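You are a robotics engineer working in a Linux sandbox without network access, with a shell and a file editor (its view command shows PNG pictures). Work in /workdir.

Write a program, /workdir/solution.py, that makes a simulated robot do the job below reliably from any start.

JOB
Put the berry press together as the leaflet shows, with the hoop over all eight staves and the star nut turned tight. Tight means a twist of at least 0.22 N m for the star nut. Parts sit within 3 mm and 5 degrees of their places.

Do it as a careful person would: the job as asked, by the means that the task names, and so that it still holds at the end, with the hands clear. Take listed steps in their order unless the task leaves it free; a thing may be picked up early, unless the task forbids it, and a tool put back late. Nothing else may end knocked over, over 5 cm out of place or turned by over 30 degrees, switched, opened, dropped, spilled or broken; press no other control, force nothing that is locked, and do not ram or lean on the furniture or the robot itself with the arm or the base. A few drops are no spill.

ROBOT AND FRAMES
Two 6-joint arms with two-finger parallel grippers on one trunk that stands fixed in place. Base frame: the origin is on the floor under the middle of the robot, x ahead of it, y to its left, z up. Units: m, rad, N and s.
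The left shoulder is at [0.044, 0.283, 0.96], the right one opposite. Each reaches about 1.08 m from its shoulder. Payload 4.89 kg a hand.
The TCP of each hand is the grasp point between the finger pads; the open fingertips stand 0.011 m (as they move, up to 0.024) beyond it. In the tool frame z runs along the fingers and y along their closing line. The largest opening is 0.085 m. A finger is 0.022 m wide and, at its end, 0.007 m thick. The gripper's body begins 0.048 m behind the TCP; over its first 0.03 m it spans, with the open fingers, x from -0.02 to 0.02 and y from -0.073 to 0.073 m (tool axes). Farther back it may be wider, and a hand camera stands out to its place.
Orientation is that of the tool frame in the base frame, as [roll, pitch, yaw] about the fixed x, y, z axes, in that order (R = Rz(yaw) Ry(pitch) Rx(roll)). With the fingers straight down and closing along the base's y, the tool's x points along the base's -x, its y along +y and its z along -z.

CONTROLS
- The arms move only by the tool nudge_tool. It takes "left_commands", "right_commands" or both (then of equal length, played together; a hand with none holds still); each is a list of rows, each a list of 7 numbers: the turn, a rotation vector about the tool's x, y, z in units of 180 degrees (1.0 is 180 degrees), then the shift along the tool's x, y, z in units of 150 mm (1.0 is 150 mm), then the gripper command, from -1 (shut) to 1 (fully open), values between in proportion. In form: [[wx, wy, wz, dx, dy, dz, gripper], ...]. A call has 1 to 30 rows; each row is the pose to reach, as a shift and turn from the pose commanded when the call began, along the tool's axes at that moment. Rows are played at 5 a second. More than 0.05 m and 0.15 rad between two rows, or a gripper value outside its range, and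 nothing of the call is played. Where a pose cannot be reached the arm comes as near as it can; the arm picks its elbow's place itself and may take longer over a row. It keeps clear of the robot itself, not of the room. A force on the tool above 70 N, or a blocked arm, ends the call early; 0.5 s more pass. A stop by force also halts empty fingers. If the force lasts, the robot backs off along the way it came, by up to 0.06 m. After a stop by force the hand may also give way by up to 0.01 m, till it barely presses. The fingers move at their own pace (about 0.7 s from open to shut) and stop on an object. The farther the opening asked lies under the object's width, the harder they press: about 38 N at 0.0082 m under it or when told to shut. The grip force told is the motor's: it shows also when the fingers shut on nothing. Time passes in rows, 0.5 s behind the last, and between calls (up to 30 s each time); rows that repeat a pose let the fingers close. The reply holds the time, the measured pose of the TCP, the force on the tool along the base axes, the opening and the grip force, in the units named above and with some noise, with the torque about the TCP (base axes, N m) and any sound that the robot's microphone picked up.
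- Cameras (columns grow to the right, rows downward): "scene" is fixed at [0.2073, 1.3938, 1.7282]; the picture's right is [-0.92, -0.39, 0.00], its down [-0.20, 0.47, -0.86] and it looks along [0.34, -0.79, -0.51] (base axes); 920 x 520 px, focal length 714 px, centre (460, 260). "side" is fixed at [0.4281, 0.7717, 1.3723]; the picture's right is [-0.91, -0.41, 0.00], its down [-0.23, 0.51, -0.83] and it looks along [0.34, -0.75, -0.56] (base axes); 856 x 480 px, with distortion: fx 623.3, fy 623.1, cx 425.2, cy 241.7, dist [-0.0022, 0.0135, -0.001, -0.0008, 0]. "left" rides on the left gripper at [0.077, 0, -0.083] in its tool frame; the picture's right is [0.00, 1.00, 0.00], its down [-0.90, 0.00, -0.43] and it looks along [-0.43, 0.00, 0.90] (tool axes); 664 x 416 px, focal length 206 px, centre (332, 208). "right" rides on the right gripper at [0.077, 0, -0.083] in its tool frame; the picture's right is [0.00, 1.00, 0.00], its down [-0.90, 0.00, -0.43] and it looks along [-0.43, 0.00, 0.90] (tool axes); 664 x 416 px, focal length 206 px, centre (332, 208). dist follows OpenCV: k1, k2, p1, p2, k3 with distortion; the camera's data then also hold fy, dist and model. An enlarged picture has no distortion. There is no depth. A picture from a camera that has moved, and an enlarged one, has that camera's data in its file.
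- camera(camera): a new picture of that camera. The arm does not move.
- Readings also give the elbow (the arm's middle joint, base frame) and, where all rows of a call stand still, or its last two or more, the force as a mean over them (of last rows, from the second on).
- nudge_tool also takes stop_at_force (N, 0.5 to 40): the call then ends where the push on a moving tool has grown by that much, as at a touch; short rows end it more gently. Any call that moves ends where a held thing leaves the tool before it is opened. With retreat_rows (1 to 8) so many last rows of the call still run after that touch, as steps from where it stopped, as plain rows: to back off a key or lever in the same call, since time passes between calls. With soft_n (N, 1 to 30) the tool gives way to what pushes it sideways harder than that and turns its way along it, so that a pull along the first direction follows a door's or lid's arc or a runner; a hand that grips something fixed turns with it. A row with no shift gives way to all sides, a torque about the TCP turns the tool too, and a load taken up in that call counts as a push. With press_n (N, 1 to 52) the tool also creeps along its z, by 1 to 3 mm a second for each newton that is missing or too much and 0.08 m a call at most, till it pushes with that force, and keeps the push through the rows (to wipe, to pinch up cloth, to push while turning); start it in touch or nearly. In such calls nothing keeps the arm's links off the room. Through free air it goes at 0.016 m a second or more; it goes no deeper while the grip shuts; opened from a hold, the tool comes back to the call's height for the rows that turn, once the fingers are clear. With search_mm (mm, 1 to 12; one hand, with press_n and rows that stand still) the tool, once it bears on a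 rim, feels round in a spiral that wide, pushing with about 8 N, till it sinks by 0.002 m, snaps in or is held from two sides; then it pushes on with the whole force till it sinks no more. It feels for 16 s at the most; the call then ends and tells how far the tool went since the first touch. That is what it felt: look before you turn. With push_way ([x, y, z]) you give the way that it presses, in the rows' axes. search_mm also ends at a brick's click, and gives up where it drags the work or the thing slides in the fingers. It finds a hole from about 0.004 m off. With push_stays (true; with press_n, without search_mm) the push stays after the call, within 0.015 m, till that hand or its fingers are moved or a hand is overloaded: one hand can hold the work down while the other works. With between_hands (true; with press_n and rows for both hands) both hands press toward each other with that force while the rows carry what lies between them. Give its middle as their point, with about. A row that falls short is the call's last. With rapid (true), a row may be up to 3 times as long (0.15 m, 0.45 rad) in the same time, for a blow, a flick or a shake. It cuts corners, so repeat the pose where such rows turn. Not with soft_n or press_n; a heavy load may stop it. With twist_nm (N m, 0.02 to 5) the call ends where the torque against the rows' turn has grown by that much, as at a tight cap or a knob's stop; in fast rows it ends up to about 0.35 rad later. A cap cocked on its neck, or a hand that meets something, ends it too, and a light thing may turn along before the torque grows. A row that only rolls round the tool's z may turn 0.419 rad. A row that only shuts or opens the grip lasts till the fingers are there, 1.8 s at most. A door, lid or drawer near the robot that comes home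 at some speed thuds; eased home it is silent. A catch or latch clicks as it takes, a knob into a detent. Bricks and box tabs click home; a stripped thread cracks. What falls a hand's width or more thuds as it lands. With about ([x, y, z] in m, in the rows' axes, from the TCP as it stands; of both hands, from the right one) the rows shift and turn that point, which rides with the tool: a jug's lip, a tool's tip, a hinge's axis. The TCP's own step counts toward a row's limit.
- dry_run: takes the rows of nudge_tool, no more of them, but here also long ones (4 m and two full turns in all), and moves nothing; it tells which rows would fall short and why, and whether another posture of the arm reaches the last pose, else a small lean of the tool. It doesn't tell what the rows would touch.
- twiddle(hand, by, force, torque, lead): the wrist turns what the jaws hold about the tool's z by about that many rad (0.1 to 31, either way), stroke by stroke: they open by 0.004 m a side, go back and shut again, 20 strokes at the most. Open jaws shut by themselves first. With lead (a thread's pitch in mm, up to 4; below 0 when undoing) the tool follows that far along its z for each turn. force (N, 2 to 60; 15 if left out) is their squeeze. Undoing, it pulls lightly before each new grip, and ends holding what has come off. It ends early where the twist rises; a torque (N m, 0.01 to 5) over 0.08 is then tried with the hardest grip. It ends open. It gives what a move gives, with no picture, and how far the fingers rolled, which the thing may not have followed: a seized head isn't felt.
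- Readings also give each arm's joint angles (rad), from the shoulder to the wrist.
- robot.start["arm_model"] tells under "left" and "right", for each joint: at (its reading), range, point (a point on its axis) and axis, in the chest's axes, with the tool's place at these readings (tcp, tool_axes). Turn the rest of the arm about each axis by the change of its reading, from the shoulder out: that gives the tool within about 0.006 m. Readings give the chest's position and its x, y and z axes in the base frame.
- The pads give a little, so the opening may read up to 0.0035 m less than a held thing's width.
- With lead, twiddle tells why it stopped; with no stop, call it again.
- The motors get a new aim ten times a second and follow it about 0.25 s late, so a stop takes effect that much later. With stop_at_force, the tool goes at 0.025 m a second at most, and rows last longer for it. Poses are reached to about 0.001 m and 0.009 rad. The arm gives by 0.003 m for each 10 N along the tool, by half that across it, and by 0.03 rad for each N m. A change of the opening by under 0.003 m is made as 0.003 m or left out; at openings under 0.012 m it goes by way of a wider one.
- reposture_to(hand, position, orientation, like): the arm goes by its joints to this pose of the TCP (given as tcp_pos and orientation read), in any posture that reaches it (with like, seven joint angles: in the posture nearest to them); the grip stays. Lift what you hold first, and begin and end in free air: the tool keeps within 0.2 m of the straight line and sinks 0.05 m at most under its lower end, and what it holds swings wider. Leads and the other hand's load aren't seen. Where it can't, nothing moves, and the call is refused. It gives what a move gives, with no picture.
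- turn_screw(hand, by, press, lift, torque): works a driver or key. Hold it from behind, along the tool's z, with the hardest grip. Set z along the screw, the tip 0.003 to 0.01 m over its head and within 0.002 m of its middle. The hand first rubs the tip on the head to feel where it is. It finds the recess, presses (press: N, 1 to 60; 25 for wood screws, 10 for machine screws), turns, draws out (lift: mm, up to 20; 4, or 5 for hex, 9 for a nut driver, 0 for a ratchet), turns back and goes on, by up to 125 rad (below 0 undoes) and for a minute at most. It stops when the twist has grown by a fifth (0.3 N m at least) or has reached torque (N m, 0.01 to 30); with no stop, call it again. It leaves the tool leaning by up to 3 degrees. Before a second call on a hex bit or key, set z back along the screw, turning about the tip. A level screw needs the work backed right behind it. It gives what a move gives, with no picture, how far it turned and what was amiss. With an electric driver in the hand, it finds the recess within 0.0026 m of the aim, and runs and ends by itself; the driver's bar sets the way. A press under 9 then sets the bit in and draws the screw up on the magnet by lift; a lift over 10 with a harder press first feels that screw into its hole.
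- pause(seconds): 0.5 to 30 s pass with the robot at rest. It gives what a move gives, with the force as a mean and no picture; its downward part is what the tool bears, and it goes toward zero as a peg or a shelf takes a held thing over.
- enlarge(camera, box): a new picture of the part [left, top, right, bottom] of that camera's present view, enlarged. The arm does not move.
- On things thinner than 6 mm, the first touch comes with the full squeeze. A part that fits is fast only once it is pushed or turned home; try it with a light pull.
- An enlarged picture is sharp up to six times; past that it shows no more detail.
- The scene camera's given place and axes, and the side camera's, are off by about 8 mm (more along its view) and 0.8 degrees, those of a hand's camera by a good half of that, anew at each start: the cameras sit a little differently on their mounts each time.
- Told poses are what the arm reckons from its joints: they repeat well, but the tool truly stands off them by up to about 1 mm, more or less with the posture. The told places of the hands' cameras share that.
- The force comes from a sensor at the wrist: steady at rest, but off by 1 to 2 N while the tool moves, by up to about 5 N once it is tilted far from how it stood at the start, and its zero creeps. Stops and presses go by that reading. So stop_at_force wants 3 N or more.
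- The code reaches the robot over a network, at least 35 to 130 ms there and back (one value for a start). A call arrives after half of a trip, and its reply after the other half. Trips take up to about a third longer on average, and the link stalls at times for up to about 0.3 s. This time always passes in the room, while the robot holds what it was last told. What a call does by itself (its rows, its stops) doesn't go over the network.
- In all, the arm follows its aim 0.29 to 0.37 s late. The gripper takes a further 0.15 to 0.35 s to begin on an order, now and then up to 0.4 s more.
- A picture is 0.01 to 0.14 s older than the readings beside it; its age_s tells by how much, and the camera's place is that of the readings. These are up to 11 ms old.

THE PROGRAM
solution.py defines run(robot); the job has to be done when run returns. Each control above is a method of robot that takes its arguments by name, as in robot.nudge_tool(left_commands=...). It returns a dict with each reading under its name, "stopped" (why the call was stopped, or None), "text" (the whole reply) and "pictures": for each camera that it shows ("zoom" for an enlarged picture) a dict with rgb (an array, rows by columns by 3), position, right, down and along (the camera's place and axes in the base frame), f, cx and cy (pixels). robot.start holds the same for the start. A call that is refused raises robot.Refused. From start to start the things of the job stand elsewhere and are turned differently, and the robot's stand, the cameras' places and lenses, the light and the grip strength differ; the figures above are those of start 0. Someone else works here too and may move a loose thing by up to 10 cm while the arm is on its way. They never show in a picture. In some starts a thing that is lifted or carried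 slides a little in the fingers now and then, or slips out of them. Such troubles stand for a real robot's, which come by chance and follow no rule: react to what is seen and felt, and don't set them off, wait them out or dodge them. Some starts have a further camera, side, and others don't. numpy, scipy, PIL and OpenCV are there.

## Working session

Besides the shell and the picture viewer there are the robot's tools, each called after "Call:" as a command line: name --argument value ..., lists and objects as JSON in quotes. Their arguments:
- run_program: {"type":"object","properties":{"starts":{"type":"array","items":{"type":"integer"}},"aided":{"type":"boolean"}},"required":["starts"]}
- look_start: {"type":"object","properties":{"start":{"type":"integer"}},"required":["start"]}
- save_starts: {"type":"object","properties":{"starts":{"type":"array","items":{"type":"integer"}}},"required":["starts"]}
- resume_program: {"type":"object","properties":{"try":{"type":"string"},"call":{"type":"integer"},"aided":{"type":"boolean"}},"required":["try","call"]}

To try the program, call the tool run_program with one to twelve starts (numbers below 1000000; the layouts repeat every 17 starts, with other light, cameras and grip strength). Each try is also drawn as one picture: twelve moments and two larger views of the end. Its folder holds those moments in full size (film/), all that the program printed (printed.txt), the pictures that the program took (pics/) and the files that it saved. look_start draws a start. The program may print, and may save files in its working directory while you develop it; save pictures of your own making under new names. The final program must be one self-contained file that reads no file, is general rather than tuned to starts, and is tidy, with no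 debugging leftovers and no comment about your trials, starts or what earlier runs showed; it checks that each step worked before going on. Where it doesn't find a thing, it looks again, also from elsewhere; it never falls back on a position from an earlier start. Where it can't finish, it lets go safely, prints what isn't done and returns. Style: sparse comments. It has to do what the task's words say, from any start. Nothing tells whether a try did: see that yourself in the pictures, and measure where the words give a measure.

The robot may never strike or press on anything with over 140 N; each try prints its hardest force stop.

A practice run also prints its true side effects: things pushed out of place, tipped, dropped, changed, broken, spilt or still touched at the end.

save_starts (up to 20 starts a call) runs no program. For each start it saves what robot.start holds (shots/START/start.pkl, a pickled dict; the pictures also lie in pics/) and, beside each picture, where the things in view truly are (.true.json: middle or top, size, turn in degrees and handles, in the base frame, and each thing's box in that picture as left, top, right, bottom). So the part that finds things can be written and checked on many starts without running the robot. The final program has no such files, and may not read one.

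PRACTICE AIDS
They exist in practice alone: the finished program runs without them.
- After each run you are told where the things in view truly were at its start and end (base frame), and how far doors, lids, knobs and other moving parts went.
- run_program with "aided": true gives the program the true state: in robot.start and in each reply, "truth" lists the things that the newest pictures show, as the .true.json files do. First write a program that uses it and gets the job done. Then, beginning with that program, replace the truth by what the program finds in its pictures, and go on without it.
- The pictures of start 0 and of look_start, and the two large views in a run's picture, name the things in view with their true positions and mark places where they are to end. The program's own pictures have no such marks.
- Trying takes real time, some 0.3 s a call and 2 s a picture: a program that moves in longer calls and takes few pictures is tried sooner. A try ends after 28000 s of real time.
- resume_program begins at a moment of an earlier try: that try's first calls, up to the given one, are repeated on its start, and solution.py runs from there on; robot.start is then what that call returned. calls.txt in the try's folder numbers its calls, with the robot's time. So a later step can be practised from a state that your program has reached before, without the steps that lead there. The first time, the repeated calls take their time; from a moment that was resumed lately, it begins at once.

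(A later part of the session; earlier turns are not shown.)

```bash
cd /workdir && ls && wc -l src/*.py
```

```text
dev
fit0.py
kin.py
lay.py
lib0.py
mk.sh
mont.py
pics
res.sh
runs
shots
solution.py
src
start0
t1.py
tr.sh
  172 src/1_geo.py
  230 src/2_hand.py
  313 src/3_vision.py
  299 src/4_parts.py
  238 src/5_cell.py
  465 src/6_job.py
 1717 total
```

```bash
cd /workdir && cat src/1_geo.py src/2_hand.py
```

```text
"""Assemble the berry press in the leaflet's order.

The hand cameras find the parts by colour and size, and measure them by fitting
edge models. The hands lean, so that the spindle passes beside the gripper and
every part can be carried down to its seat. A part that was moved or has slipped
is searched for in any pose, stood up again if need be, and fetched anew.
"""
import itertools
from collections import namedtuple
from functools import partial

import cv2
import numpy as np
from scipy.ndimage import gaussian_filter
from scipy.spatial import KDTree
from scipy.spatial.distance import cdist
from scipy.spatial.transform import Rotation

MM = 1e-3
DEG = np.pi / 180
UP = np.array([0.0, 0.0, 1.0])
DOWN_AXES = np.diag([-1.0, 1.0, -1.0])
OPEN = 0.085
NO_LOAD = np.zeros((0, 4))


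class Trouble(Exception):
    """A step cannot be done."""


class Mishap(Trouble):
    """A step went wrong in a way that another try may mend."""


# ------------------------------------------------------------------ geometry

def turn(vector):
    return Rotation.from_rotvec(vector).as_matrix()


def rotvec(matrix):
    return Rotation.from_matrix(matrix).as_rotvec()


def wrap(angle, period=2 * np.pi):
    return (angle + period / 2) % period - period / 2


def heading(angle):
    return np.array([np.cos(angle), np.sin(angle), 0.0])


def norm(vector):
    return float(np.linalg.norm(vector))


class Frame:
    """A rigid pose: origin p and axes R."""

    def __init__(self, p, R=np.eye(3)):
        self.p, self.R = np.array(p, float), np.array(R, float)

    def __mul__(self, other):
        return Frame(self.out(other.p), self.R @ other.R)

    def inverse(self):
        return Frame(-self.p @ self.R, self.R.T)

    def out(self, points):
        return np.asarray(points) @ self.R.T + self.p

    def into(self, points):
        return (np.asarray(points) - self.p) @ self.R

    def moved(self, shift):
        return Frame(self.p + shift, self.R)

    def turned(self, vector, about):
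        R = turn(vector)
        return Frame(about + R @ (self.p - about), R @ self.R)

    @property
    def yaw(self):
        return float(np.arctan2(self.R[1, 0], self.R[0, 0]))

    @property
    def tilt(self):
        return float(np.arccos(np.clip(self.R[2, 2], -1, 1)))


def upright(p, yaw=0.0):
    return Frame(p, turn(UP * yaw))


def tool_axes(yaw, lean, roll=0.0):
    """Fingers down, then leant to point towards yaw, with the camera on the low side."""
    angles = np.stack(np.broadcast_arrays(yaw, -np.asarray(lean), roll), -1)
    return Rotation.from_euler('ZYX', angles).as_matrix() @ DOWN_AXES


# ------------------------------------------------------------------ the gripper

CAMERA = Frame([0.077, 0, -0.083], Rotation.from_matrix(
    [[0, -0.9023, -0.4311], [1, 0, 0], [0, -0.4311, 0.9023]]).as_matrix())


def fingertip(width):
    """How far the fingertips stand beyond the TCP at this opening."""
    return np.sqrt(0.057 ** 2 - (width / 2 - 0.006) ** 2) - 0.0332


def pinch(point, R, width):
    """The tool pose that has the point between the pads, 10 mm from their tips."""
    return Frame(point - R[:, 2] * (fingertip(width) - 0.010), R)


def pads(width):
    """For each pad, points just inside what it pinches."""
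    y, z = max(width / 2 - 0.0015, 0), fingertip(width)
    return np.array([[(x, side * y, z - d) for x in np.linspace(-0.009, 0.009, 5) for d in (0.002, 0.007, 0.012, 0.017)]
                     for side in (-1, 1)])


def gripper_boxes(width):
    """Boxes (low corner, high corner) that hide things from the hand's own camera."""
    y, z = width / 2, fingertip(width)
    half = [([-0.012, y + 0.001, z - 0.04], [0.012, y + 0.0085, z + 0.001]),
            ([-0.009, y + 0.001, z - 0.04], [0.009, y + 0.016, z - 0.005]),
            ([-0.02, y - 0.002, z - 0.065], [0.02, y + 0.04, z - 0.033]),
            ([-0.021, 0, -0.11], [0.021, 0.078, z - 0.06])]
    mirror = [([a[0], -b[1], a[2]], [b[0], -a[1], b[2]]) for a, b in half]
    return np.array(half + mirror)


def gripper_balls(width):
    """Balls (x, y, z, radius) that make up the hand, in the tool frame."""
    y, z = width / 2, fingertip(width)
    balls = [(0, 0, d, 0.042) for d in (-0.125, -0.16, -0.2)]
    balls += [(0, 0, -0.2422, 0.06), (0.08, 0, -0.1, 0.022), (0.055, 0, -0.115, 0.012),
              (-0.045, 0, -0.097, 0.018), (-0.045, 0, -0.117, 0.018), (0, 0, -0.07, 0.022)]
    for side in (-1, 1):
        for x in (-0.005, 0.005):
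            balls += [(x, side * (y + 0.006), z - d, 0.007) for d in (0.006, 0.017, 0.028)]
        elbow = np.array([0, side * (y + 0.024), z - 0.053])
        knuckle = np.array([0, side * 0.06, -0.078])
        balls += [(*(elbow + (knuckle - elbow) * t), 0.016) for t in (0, 0.5, 1)]
        balls += [(0, side * (y + 0.008), z - 0.048, 0.018), (0, side * 0.028, -0.075, 0.022)]
    return np.array(balls)


# ------------------------------------------------------------------ obstacles

Block = namedtuple('Block', 'x y top radius half_x half_y yaw bore bottom', defaults=(0.0, 0.0, 0.0, 0.0, -9.0))


def level_block(top):
    return Block(0.0, 0.0, top, 9.0)


def clearance(balls, blocks):
    """The least gap between balls (..., n, 4) and upright blocks with round corners."""
    gap = np.full(balls.shape[:-1], 1.0)
    for b in blocks:
        dx, dy = balls[..., 0] - b.x, balls[..., 1] - b.y
        c, s = np.cos(b.yaw), np.sin(b.yaw)
        flat = np.hypot(np.maximum(abs(c * dx + s * dy) - b.half_x, 0),
                        np.maximum(abs(c * dy - s * dx) - b.half_y, 0))
        flat = np.maximum(np.maximum(flat - b.radius, b.bore - flat), 0)
        gap = np.minimum(gap, np.hypot(flat, balls[..., 2] - balls[..., 2].clip(b.bottom, b.top)))
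    return (gap - balls[..., 3]).min(-1)


# ------------------------------------------------------------------ the arms

class Hand:
    """One arm. A waypoint is (x, y, z, yaw, lean, roll), see tool_axes."""

    REACH = 0.8172

    def __init__(self, robot, name):
        self.robot, self.name = robot, name
        self.side = 1 if name == 'left' else -1
        start = robot.start
        self.base = np.add(start['chest position'], start['arm_model'][name]['point'][0])
        picture = start['pictures'][name]
        self.focal, self.centre = picture['f'], np.array([picture['cx'], picture['cy']])
        self.size = np.array(picture['rgb'].shape[1::-1])
        self.mount, self.teal = CAMERA, (-0.34, 0.0, 4.8)
        self.held, self.grip, self.span = None, None, 0.0
        self.read(start)
        self.aim, self.opening = self.tool, min(self.width, OPEN)
        self.dice = np.random.default_rng(0)

    def read(self, reply):
        value = lambda key: np.array(reply[f'{self.name}_{key}'], float)
        self.tool = Frame(value('tcp_pos'), Rotation.from_euler('xyz', value('orientation')).as_matrix())
        self.force, self.torque = value('force'), value('ft_torque')
        self.width, self.squeeze = float(value('grip_width')), float(value('gripper_force'))
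        self.stopped, self.reply = reply['stopped'], reply

    def call(self, control, **arguments):
        try:
            return getattr(self.robot, control)(**arguments)
        except self.robot.Refused as refusal:
            raise Mishap(f'the robot refused a call: {refusal}') from refusal

    @property
    def load(self):
        """Balls that make up the held part, in the tool frame."""
        if self.held is None:
            return NO_LOAD
        balls = self.held.kind.balls
        return np.c_[self.grip.out(balls[:, :3]), balls[:, 3]]

    def bearing(self, point):
        """The way in which the arm points when it reaches for the point."""
        d = point[:2] - self.base[:2]
        return float(np.arctan2(d[1], d[0]) + self.side * np.arcsin(min(0.134 / norm(d), 1)))

    def waypoint(self, frame):
        R, way = frame.R @ DOWN_AXES, self.bearing(frame.out([0, 0, -0.2422]))
        yaw, lean = np.arctan2(R[1, 0], R[0, 0]), np.arctan2(R[2, 0], np.hypot(R[0, 0], R[1, 0]))
        return np.array([*frame.p, way + wrap(yaw - way), lean, np.arctan2(R[2, 1], R[2, 2])])

    def posture(self, points):
        """For waypoints: spare reach (below 0 if out of bounds), tool axes, balls of the arm."""
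        R = tool_axes(*points[:, 3:].T)
        wrist = points[:, :3] - 0.2422 * R[:, :, 2] - self.base
        far = np.maximum(np.hypot(wrist[:, 0], wrist[:, 1]), 0.135)
        way = np.arctan2(wrist[:, 1], wrist[:, 0]) + self.side * np.arcsin(0.134 / far)
        ahead = np.c_[np.cos(way), np.sin(way), 0 * way]
        across = np.cross(UP, ahead)
        link = np.cross(R[:, :, 2], across)
        bend = np.linalg.norm(link, axis=1)
        link /= bend[:, None]
        joint = wrist - 0.0997 * link
        out, up = (joint * ahead).sum(1), joint[:, 2]
        span = np.hypot(out, up)
        spin = np.arctan2((link * R[:, :, 1]).sum(1), -(link * R[:, :, 0]).sum(1))
        within = ((abs(spin) < 168 * DEG) & (abs(points[:, 3] - way + spin) < np.pi)
                  & (bend > 0.4) & (out > 0.2) & (span > 0.26))
        rise = np.arctan2(up, out) + np.arccos(np.clip((span ** 2 + 0.0268) / (0.85 * span), -1, 1))
        elbow = 0.425 * (np.cos(rise)[:, None] * ahead + np.sin(rise)[:, None] * UP)
        end = joint + self.side * 0.134 * across
        centres = [wrist, joint, (joint + end) / 2, end] + [end + (elbow - end) * t for t in (0.2, 0.4, 0.6)]
        balls = np.stack(centres, 1) + self.base
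        balls = np.concatenate([balls, np.full(balls.shape[:2] + (1,), 0.062)], 2)
        return np.where(within, self.REACH - span, -1.0), R, balls

    def room(self, points, blocks, width=None, load=None):
        """For waypoints: spare reach and the gap to the blocks."""
        spare, R, arm = self.posture(points)
        own = np.vstack([gripper_balls(max(self.width, self.opening) if width is None else width),
                         self.load if load is None else load])
        centres = np.einsum('nij,kj->nki', R, own[:, :3]) + points[:, None, :3]
        balls = np.concatenate([centres, np.broadcast_to(own[:, 3:], centres.shape[:2] + (1,))], 2)
        return spare, clearance(np.concatenate([balls, arm], 1), blocks)

    def merits(self, tools, ways, blocks, width):
        """How well each pose can be reached and left by its straight way; below 0 if it won't do."""
        points = np.array([self.waypoint(tool) for tool in tools])
        steps = np.linspace(0, 1, int(np.linalg.norm(ways, axis=-1).max() / 0.01) + 2)[:, None, None]
        passed = np.tile(points, (len(steps), 1, 1))
        passed[..., :3] += steps * ways
        spare, gap = (values.reshape(len(steps), -1).min(0)
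                      for values in self.room(passed.reshape(-1, 6), blocks, width, NO_LOAD))
        twist = abs(wrap(points[:, 3] - [self.bearing(point) for point in points]))
        merit = 2 + np.minimum(spare, 0.03) / 0.03 + 2 * np.minimum(gap, 0.02) / 0.02 - 0.4 * twist
        return np.where((spare > 0.003) & (gap > 0.001) & (np.cos(points[:, 4:]).prod(1) > 0.3), merit, -1.0)

    def route(self, goal, blocks, berth):
        """Waypoints to the goal that stay in reach and clear of the blocks, or None."""
        a, b = self.waypoint(self.aim), self.waypoint(goal)
        # A block that the hand is already inside of is out of date.
        blocks = [block for block in blocks if self.room(a[None], [block])[1][0] > -0.006]
        spares, gaps = self.room(np.array([a, b]), blocks)
        if spares[1] < 0.002:
            return None

        def advance(p, q):
            """The free part of the straight way from p to q, and whether that is all of it."""
            points = subdivide([p, q], 0.008, 0.06)
            spare, gap = self.room(points, blocks)
            margin = np.min([least - 0.001 + 0.2 * np.linalg.norm(points[:, :3] - end[:3], axis=1)
                             for end, least in zip((a, b), gaps)], 0)
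            free = (spare >= min(0.004, spares.min() - 1e-4)) & (gap >= np.minimum(margin, berth))
            return points[:np.r_[free, False].argmin()], free.all()

        for lift in (None, 0.0, 0.02, 0.05, 0.1):
            vias = [] if lift is None else [np.r_[q[:2], max(a[2], b[2]) + lift, q[3:]] for q in (a, b)]
            if all(advance(p, q)[1] for p, q in zip([a, *vias], [*vias, b])):
                return np.array([*vias, b])
        path = self.explore(a, b, advance)
        return path and np.array(self.shorten(path, advance)[1:])

    def explore(self, a, b, advance):
        """Grow random trees from both ends till they meet."""
        def grow(tree, goal):
            path = min(tree, key=lambda path: norm((path[-1] - goal) * np.repeat([1, 0.06], 3)))
            points, whole = advance(path[-1], goal)
            if len(points):
                path = path + [points[-1 if whole else len(points) * 3 // 4]]
                tree.append(path)
            return path, whole

        trees = [[a]], [[b]]
        for k in range(1200):
            via = a + (b - a) * self.dice.uniform(-0.3, 1.3, 2).clip(0, 1).repeat(3)
            via[:3] += self.dice.uniform(0.03, 0.3) * (self.dice.normal(0, 0.35, 3) + self.dice.uniform(0, 0.7) * UP
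                                                      - self.dice.uniform(0, 0.7) * heading(self.bearing(via)))
            near, _ = grow(trees[k % 2], via)
            far, joined = grow(trees[1 - k % 2], near[-1])
            if joined:
                return (near + far[-2::-1])[::1 - 2 * (k % 2)]
        return None

    def shorten(self, path, advance):
        for _ in range(80):
            ends = np.sort(self.dice.uniform(0, len(path) - 1, 2))
            (i, p), (j, q) = [(int(t), path[int(t)] + (path[int(t) + 1] - path[int(t)]) * (t % 1)) for t in ends]
            if i < j and advance(p, q)[1]:
                path = path[:i + 1] + [p, q] + path[j + 1:]
        short, i = [path[0]], 0
        while i < len(path) - 1:
            i = next((j for j in range(len(path) - 1, i + 1, -1) if advance(path[i], path[j])[1]), i + 1)
            short.append(path[i])
        return short

    def send(self, frames, **options):
        rows = [[*(rotvec(self.aim.R.T @ f.R) / np.pi).tolist(), *(self.aim.into(f.p) / 0.15).tolist(),
                 2 * float(self.opening) / OPEN - 1] for f in frames]
        self.read(self.call('nudge_tool', **{self.name + '_commands': rows}, **options))
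        miss = frames[-1].inverse() * self.tool
        error = max(norm(miss.p), 0.1 * norm(rotvec(miss.R)))
        # Rows count from the commanded pose, which stops and presses change: let the readings correct it.
        trust = 1.0 if self.stopped or error > 0.0013 else 0.3 if norm(frames[-1].p - self.aim.p) > 0.03 else 0.0
        self.aim = frames[-1] * Frame(trust * miss.p, turn(trust * rotvec(miss.R)))
        if self.held:
            self.held.frame = self.tool * self.grip
            if self.width < self.span / 2 or 'left the tool' in (self.stopped or ''):
                thing, self.held = self.held, None
                thing.lost = True
                raise Mishap(f'the {thing.kind.name} slipped out of the fingers')
        return not self.stopped and error < 0.012

    def follow(self, path, step=0.04, swing=0.12, **options):
        """Go through the waypoints; False if the arm stopped on the way."""
        points = [self.waypoint(self.aim)]
        for corner in path:
            if abs(corner - points[-1]).max() > 1e-6 or len(path) == 1:
                points += [*subdivide([points[-1], corner], step, swing), corner]
        frames = [Frame(q[:3], tool_axes(*q[3:])) for q in points[1:]]
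        calls = np.array_split(np.arange(len(frames)), -(-len(frames) // min(30, int(2.9 / swing))))
        return all(self.send([frames[k] for k in rows], **options) for rows in calls)

    def line(self, goal, step=0.02, **options):
        return self.follow([self.waypoint(goal)], step, **options)

    def shift(self, vector, step=0.02, **options):
        return self.line(self.aim.moved(vector), step, **options)

    def jaws(self, opening):
        self.opening = min(opening, OPEN)
        self.send([self.aim] * 5)

    def shut_on(self, thing, width):
        self.jaws(0)
        if abs(self.width - width) > 0.005 or self.width < 0.001:
            raise Mishap(f'the fingers missed the {thing.kind.name}')

    def grasp(self, thing, hold, width):
        """Shut the fingers, which stand at about this pose in the part's frame and centre the part."""
        self.shut_on(thing, width)
        seen, centred = self.tool.inverse() * thing.frame, hold.inverse()
        self.held, self.span = thing, self.width
        self.grip = Frame([seen.p[0], centred.p[1], seen.p[2]], centred.R)

    def release(self):
        self.held = None
        self.jaws(self.width + 0.01)

    def look(self, around=None):
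        """A picture; enlarged to the given points, if there are any."""
        if around is None:
            return View(self.call('camera', camera=self.name)['pictures'][self.name], self)
        q, size = (self.tool * self.mount).into(around), self.size
        uv = q[:, :2] / np.maximum(q[:, 2:], 0.02) * self.focal + self.centre
        low, high = uv.min(0).clip(0, size), uv.max(0).clip(0, size)
        half = size * np.clip(((high - low + 16) / size).max(), 0.2, 0.95) / 2
        middle = ((low + high) / 2).clip(half, size - half)
        box = [int(v) for v in np.r_[middle - half, middle + half]]
        return View(self.call('enlarge', camera=self.name, box=box)['pictures']['zoom'], self)


def subdivide(points, step, swing):
    out = []
        count = max(1, int(np.ceil(max(norm(b[:3] - a[:3]) / step, abs(b[3:] - a[3:]).sum() / swing))))
        out += [a + (b - a) * (k + 1) / count for k in range(count)]
    return np.array(out or points)
```

```bash
cd /workdir && cat src/5_cell.py
```

```text
# ------------------------------------------------------------------ the workplace

class Cell:
    """What is known of the table, and the ways to look at it."""

    def __init__(self, robot):
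        self.hands = [Hand(robot, 'left'), Hand(robot, 'right')]
        self.pan, self.things, self.fixtures, self.spaces = None, [], [], []
        self.floor, self.dice = 0.0, np.random.default_rng(0)

    @property
    def table(self):
        return self.pan.frame.p[2]

    def obstacles(self, *without):
        without += tuple(hand.held for hand in self.hands)
        return self.fixtures + [b for thing in self.things if thing not in without for b in thing.blocks()]

    def blocks(self, *without):
        """The obstacles, and the level that the hands keep above."""
        return [level_block(self.floor), *self.obstacles(*without)]

    def loose(self, kind):
        return [thing for thing in self.things if thing.kind is kind and not thing.seated]

    def seated(self, kind):
        return [thing for thing in self.things if thing.kind is kind and thing.seated]

    def nearest_first(self, point):
        return sorted(self.hands, key=lambda hand: norm(hand.base - point))

    # -------------------------------------------------------------- free moves

    def travel(self, hand, goal):
        """Move through free air, slowly where it is narrow; False if there is no way."""
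        for berth, step, swing in ((0.015, 0.04, 0.12), (0.006, 0.01, 0.04)):
            path = hand.route(goal, self.blocks(), berth)
            if path is not None:
                if not hand.follow(path, step, swing):
                    raise Mishap(f'the {hand.name} arm stopped on its way')
                return True
        return False

    def park(self, hand):
        place = hand.base + [0.36, 0.14 * hand.side, 0.16]
        return norm(hand.aim.p - place) < 0.01 or self.travel(
            hand, Frame(place, tool_axes(hand.bearing(place), 10 * DEG)))

    def go(self, hand, goal):
        for other in self.hands:
            if other is not hand and not self.park(other):
                raise Mishap(f'the {other.name} hand cannot get out of the way')
        return self.travel(hand, goal)

    def vantage(self, hand, target, side=0.0, slant=20.0, distance=0.3):
        """Aim the camera at the target, from as near to this side, slant and distance as it can."""
        grid = np.array(list(itertools.product(range(-5, 6), range(-2, 8), range(-1, 4))))
        yaw = hand.bearing(target) + (side + 15 * grid[:, 0]) * DEG
        tilt = (slant + 5 * grid[:, 1]) * DEG
        ray = np.c_[np.sin(tilt) * np.cos(yaw), np.sin(tilt) * np.sin(yaw), -np.cos(tilt)]
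        axes = tool_axes(yaw, tilt - 8 * DEG)
        places = target - (distance + 0.03 * grid[:, 2:]) * ray - axes @ CAMERA.p
        spare, gap = hand.room(np.c_[places, yaw, tilt - 8 * DEG, 0 * yaw], self.blocks())
        usable = [k for k in np.argsort((grid ** 2).sum(1)) if spare[k] > 0.01 and gap[k] > 0.03]
        return any(self.go(hand, Frame(places[k], axes[k])) for k in usable[:3])

    def views_of(self, target, slant, distance, around=None):
        """Pictures of the target from three sides, all by one hand."""
        for hand in self.nearest_first(target):
            views = [hand.look(around) for side in (55, 0, -60) if self.vantage(hand, target, side, slant, distance)]
            if len(views) > 1:
                return views
        return []

    def screen(self, view, thing):
        """Tell the view which other parts may hide this one."""
        view.screens = [(other.frame, other.kind.boxes) for other in self.things
                        if other not in (thing, self.pan) and norm(other.frame.p - thing.frame.p) < 0.25]
        return view

    # -------------------------------------------------------------- the first look round

    def survey(self):
        self.pan = Thing(PAN, self.find_pan())
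        self.things, self.fixtures, self.spaces, overviews = [self.pan], [], [], []
        for hand in self.hands:
            if not self.vantage(hand, self.pan.frame.p + [-0.08, 0.17 * hand.side, 0], 10 * hand.side, 25, 0.48):
                raise Mishap(f'the {hand.name} hand cannot look over the table')
            overviews.append(hand.look())
            if not self.fixtures:
                self.fixtures = leaflet_blocks(Chart(overviews[-1], self.pan.frame.p + [0.15, 0, 0], 0.5, 0.005),
                                               self.table)
            self.floor = self.table + 0.1
            self.calibrate(hand)
        if not any(self.find_staves(view) for view in overviews):
            raise Mishap('the eight staves were not found')
        self.floor = self.table
        for view in overviews:
            chart = self.scan(view, self.pan.frame.p + [0, 0.25 * view.hand.side, 0], 0.36)
            bare = chart.ring(chart.layer('table', self.table), 0, 0.075)[::15, ::15] > 0.98
            self.spaces += list(zip(chart.x[::15, ::15][bare], chart.y[::15, ::15][bare]))

    def find_pan(self):
        for hand, ahead in itertools.product(self.hands, (0.45, 0.35, 0.6)):
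            place = hand.base + [ahead, -0.08 * hand.side, 0.18]
            if not self.go(hand, Frame(place, tool_axes(-0.3 * hand.side, 20 * DEG))):
                continue
            score, spot = PAN.spot(Chart(hand.look(), [0.7, 0], 0.5, 0.005), np.arange(0.55, 0.95, 0.01))
            if score < 0.5:
                continue
            self.floor = spot[2] + SPINDLE_TOP
            if not self.vantage(hand, spot + SOCKET_TOP * UP, slant=10, distance=0.33):
                continue
            chart = Chart(hand.look(), spot, 0.2)
            score, spot = PAN.spot(chart, spot[2] + np.arange(-0.06, 0.061, 0.005))
            if score < 0.6:
                continue
            offsets = chart.x - spot[0] + 1j * (chart.y - spot[1])
            spout = (chart.layer('red', spot[2] + 0.05) * offsets)[abs(abs(offsets) - 0.106) < 0.006].sum()
            frame = upright(spot, np.angle(-spout))
            frame, quality = PAN.measure([hand.look(frame.out(PAN.outline))], frame, 0.02)
            if quality > 0.65:
                return frame
        raise Mishap('the press pan was not found')

    def calibrate(self, hand):
        """Measure the pan and the camera's mount together."""
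        stands = ((0, -70, 40, 0.22), (0.11, 0, 10, 0.25), (0, 0, 50, 0.2), (-0.11, 0, 10, 0.25), (0, 70, 40, 0.22))
        views = [hand.look(self.pan.outline()) for aside, *stand in stands
                 if self.vantage(hand, self.pan.frame.p + [0, aside, SOCKET_TOP], *stand)]
        if len(views) > 2:
            frame, _ = fit(views, lambda eye: PAN.rim, self.pan.frame, [0.01] * 3 + [0] * 3, (12, 6, 3, 1.5), True)
            frame, quality = fit(views, PAN.edges, frame, [0.01] * 3 + [0, 0, 0.05], (2, 1.2, 0.7, 0.5), True)
            if quality > 0.75:
                self.pan.frame = frame
                return
        hand.mount = CAMERA
        raise Mishap(f'the {hand.name} camera could not be calibrated')

    def find_staves(self, overview):
        chart = Chart(overview, self.pan.frame.p, 0.45, 0.005)
        wood = chart.ring(chart.layer('wood', self.table + 0.06), 0, 0.09)
        for _, x, y in chart.peaks(wood * chart.ring(chart.layer('table', self.table), 0.14, 0.18), 0.01, 0.15, 2):
            centre = np.array([x, y, self.table + 0.05])
            views = self.views_of(centre, 20, 0.3, corners(centre, [0.11, 0.09, 0.045]))
            spots = STAVE.spots([Chart(view, centre, 0.16) for view in views], self.table) if views else []
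            if len(spots) == 8:
                staves = [Thing(STAVE, frame) for frame in spots]
                self.things += staves
                for stave in staves:
                    stave.frame, _ = fit([self.screen(view, stave) for view in views], STAVE.above_rack,
                                         stave.frame, [0.003, 0.003, 0.0003, 0, 0, 0.1])
                self.fixtures += rack_blocks([stave.frame for stave in staves])
                return True
        return False

    def scan(self, view, centre, half):
        """Bring the places of the round parts that stand on the table up to date with this view."""
        chart, taken = Chart(view, centre, half), self.fixtures + self.pan.blocks()
        for kind in DISCS:
            seen = [Thing(kind, frame, score) for score, frame in kind.spots(chart, self.table)
                    if clearance(np.array([[*frame.p, 0.8 * kind.radius]]), taken) > 0]
            for old in self.loose(kind):
                again = [new for new in seen if norm(new.frame.p - old.frame.p) < kind.radius]
                covered = abs(old.frame.p - centre)[:2].max() < half - kind.radius
                if again or (covered and view.share('table', old.frame.out(kind.spread)) > 0.8):
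                    self.things.remove(old)
            self.things += seen
            for surplus in sorted(self.loose(kind), key=lambda t: -t.score)[kind.count - len(self.seated(kind)):]:
                self.things.remove(surplus)
        return chart

    # -------------------------------------------------------------- finding things again

    def locate(self, kind):
        """Measure a round part of this kind that stands on the table; None if none is near its known place."""
        for _ in range(3):
            if not self.loose(kind):
                break
            centre = max(self.loose(kind), key=lambda t: t.score).frame.p
            hand = next((h for h in self.nearest_first(centre) if self.vantage(h, centre, 0, 20, 0.27)), None)
            if hand is None:
                break
            self.scan(hand.look(), centre, 0.2)
            thing = min(self.loose(kind), key=lambda t: norm(t.frame.p - centre), default=None)
            if thing and norm(thing.frame.p - centre) < 0.06:
                view = self.screen(hand.look(thing.outline()), thing)
                guesses = likes(thing.frame, 4 * kind.lobes)[:4] or [thing.frame]
                doubt = [0.005, 0.005, 0.0003, 0, 0, 0.02 * kind.lobes]
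                thing.frame, quality = best_fit([view], kind.edges, guesses, doubt, (6, 3, 2, 1.2, 0.7))
                if quality > 0.45:
                    return thing
                self.things.remove(thing)
        return None

    def evidence(self, views, kind):
        alike = [block for thing in self.things if thing.kind.colour == kind.colour for block in thing.blocks()]
        if kind.colour in ('pale', 'black'):
            alike += self.fixtures
        return Evidence(views, kind, self.pan.frame, self.obstacles(), alike)

    def search(self, kind, near, seat):
        """Find one more part of this kind, which may lie in any pose."""
        sweep = [self.pan.frame.p + [x, y, 0] for x in (-0.05, 0.2) for y in (0, 0.35, -0.35)]
        for centre in [np.r_[near[:2], self.table], *sorted(sweep, key=lambda place: norm(place - near))]:
            wide = self.views_of(centre, 25, 0.42)
            spots = self.evidence(wide, kind).spots(centre, 0.3) if wide else []
            for spot in spots + [seat.out(kind.height / 2 * UP)] * (norm(centre[:2] - seat.p[:2]) < 0.15):
                thing = Thing(kind, Frame(spot))
                views = self.views_of(spot, 25, 0.28, corners(spot, [0.09, 0.09, 0.05]))
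                if not views:
                    continue
                evidence = self.evidence(views, kind)
                guesses = [pose for place in evidence.spots(spot, 0.08)[:1] for pose in evidence.poses(place)]
                for view in views:
                    self.screen(view, thing)
                frame = evidence.measure([*guesses, seat])
                if frame:
                    thing.frame = flipped(frame, kind) if kind.reversible and frame.tilt > np.pi / 2 else frame
                    self.things.append(thing)
                    return thing
        raise Trouble(f'the {kind.name} was not found')

    def shift_pan(self, frame):
        change = frame * self.pan.frame.inverse()
        for thing in self.things:
            if thing is self.pan or thing.seated:
                thing.frame = change * thing.frame

    def check_pan(self):
        """Measure the pan anew, in case it was nudged or moved."""
        top = self.pan.frame.out(SOCKET_TOP * UP)
        views = [self.screen(view, self.pan) for view in self.views_of(top, 35, 0.36, corners(top, [0.11, 0.11, 0]))]
        frame, quality = PAN.measure(views, self.pan.frame, 0.0005) if views else (None, 0)
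        self.shift_pan(frame if quality > 0.55 else self.find_pan())
        self.floor = self.table
```

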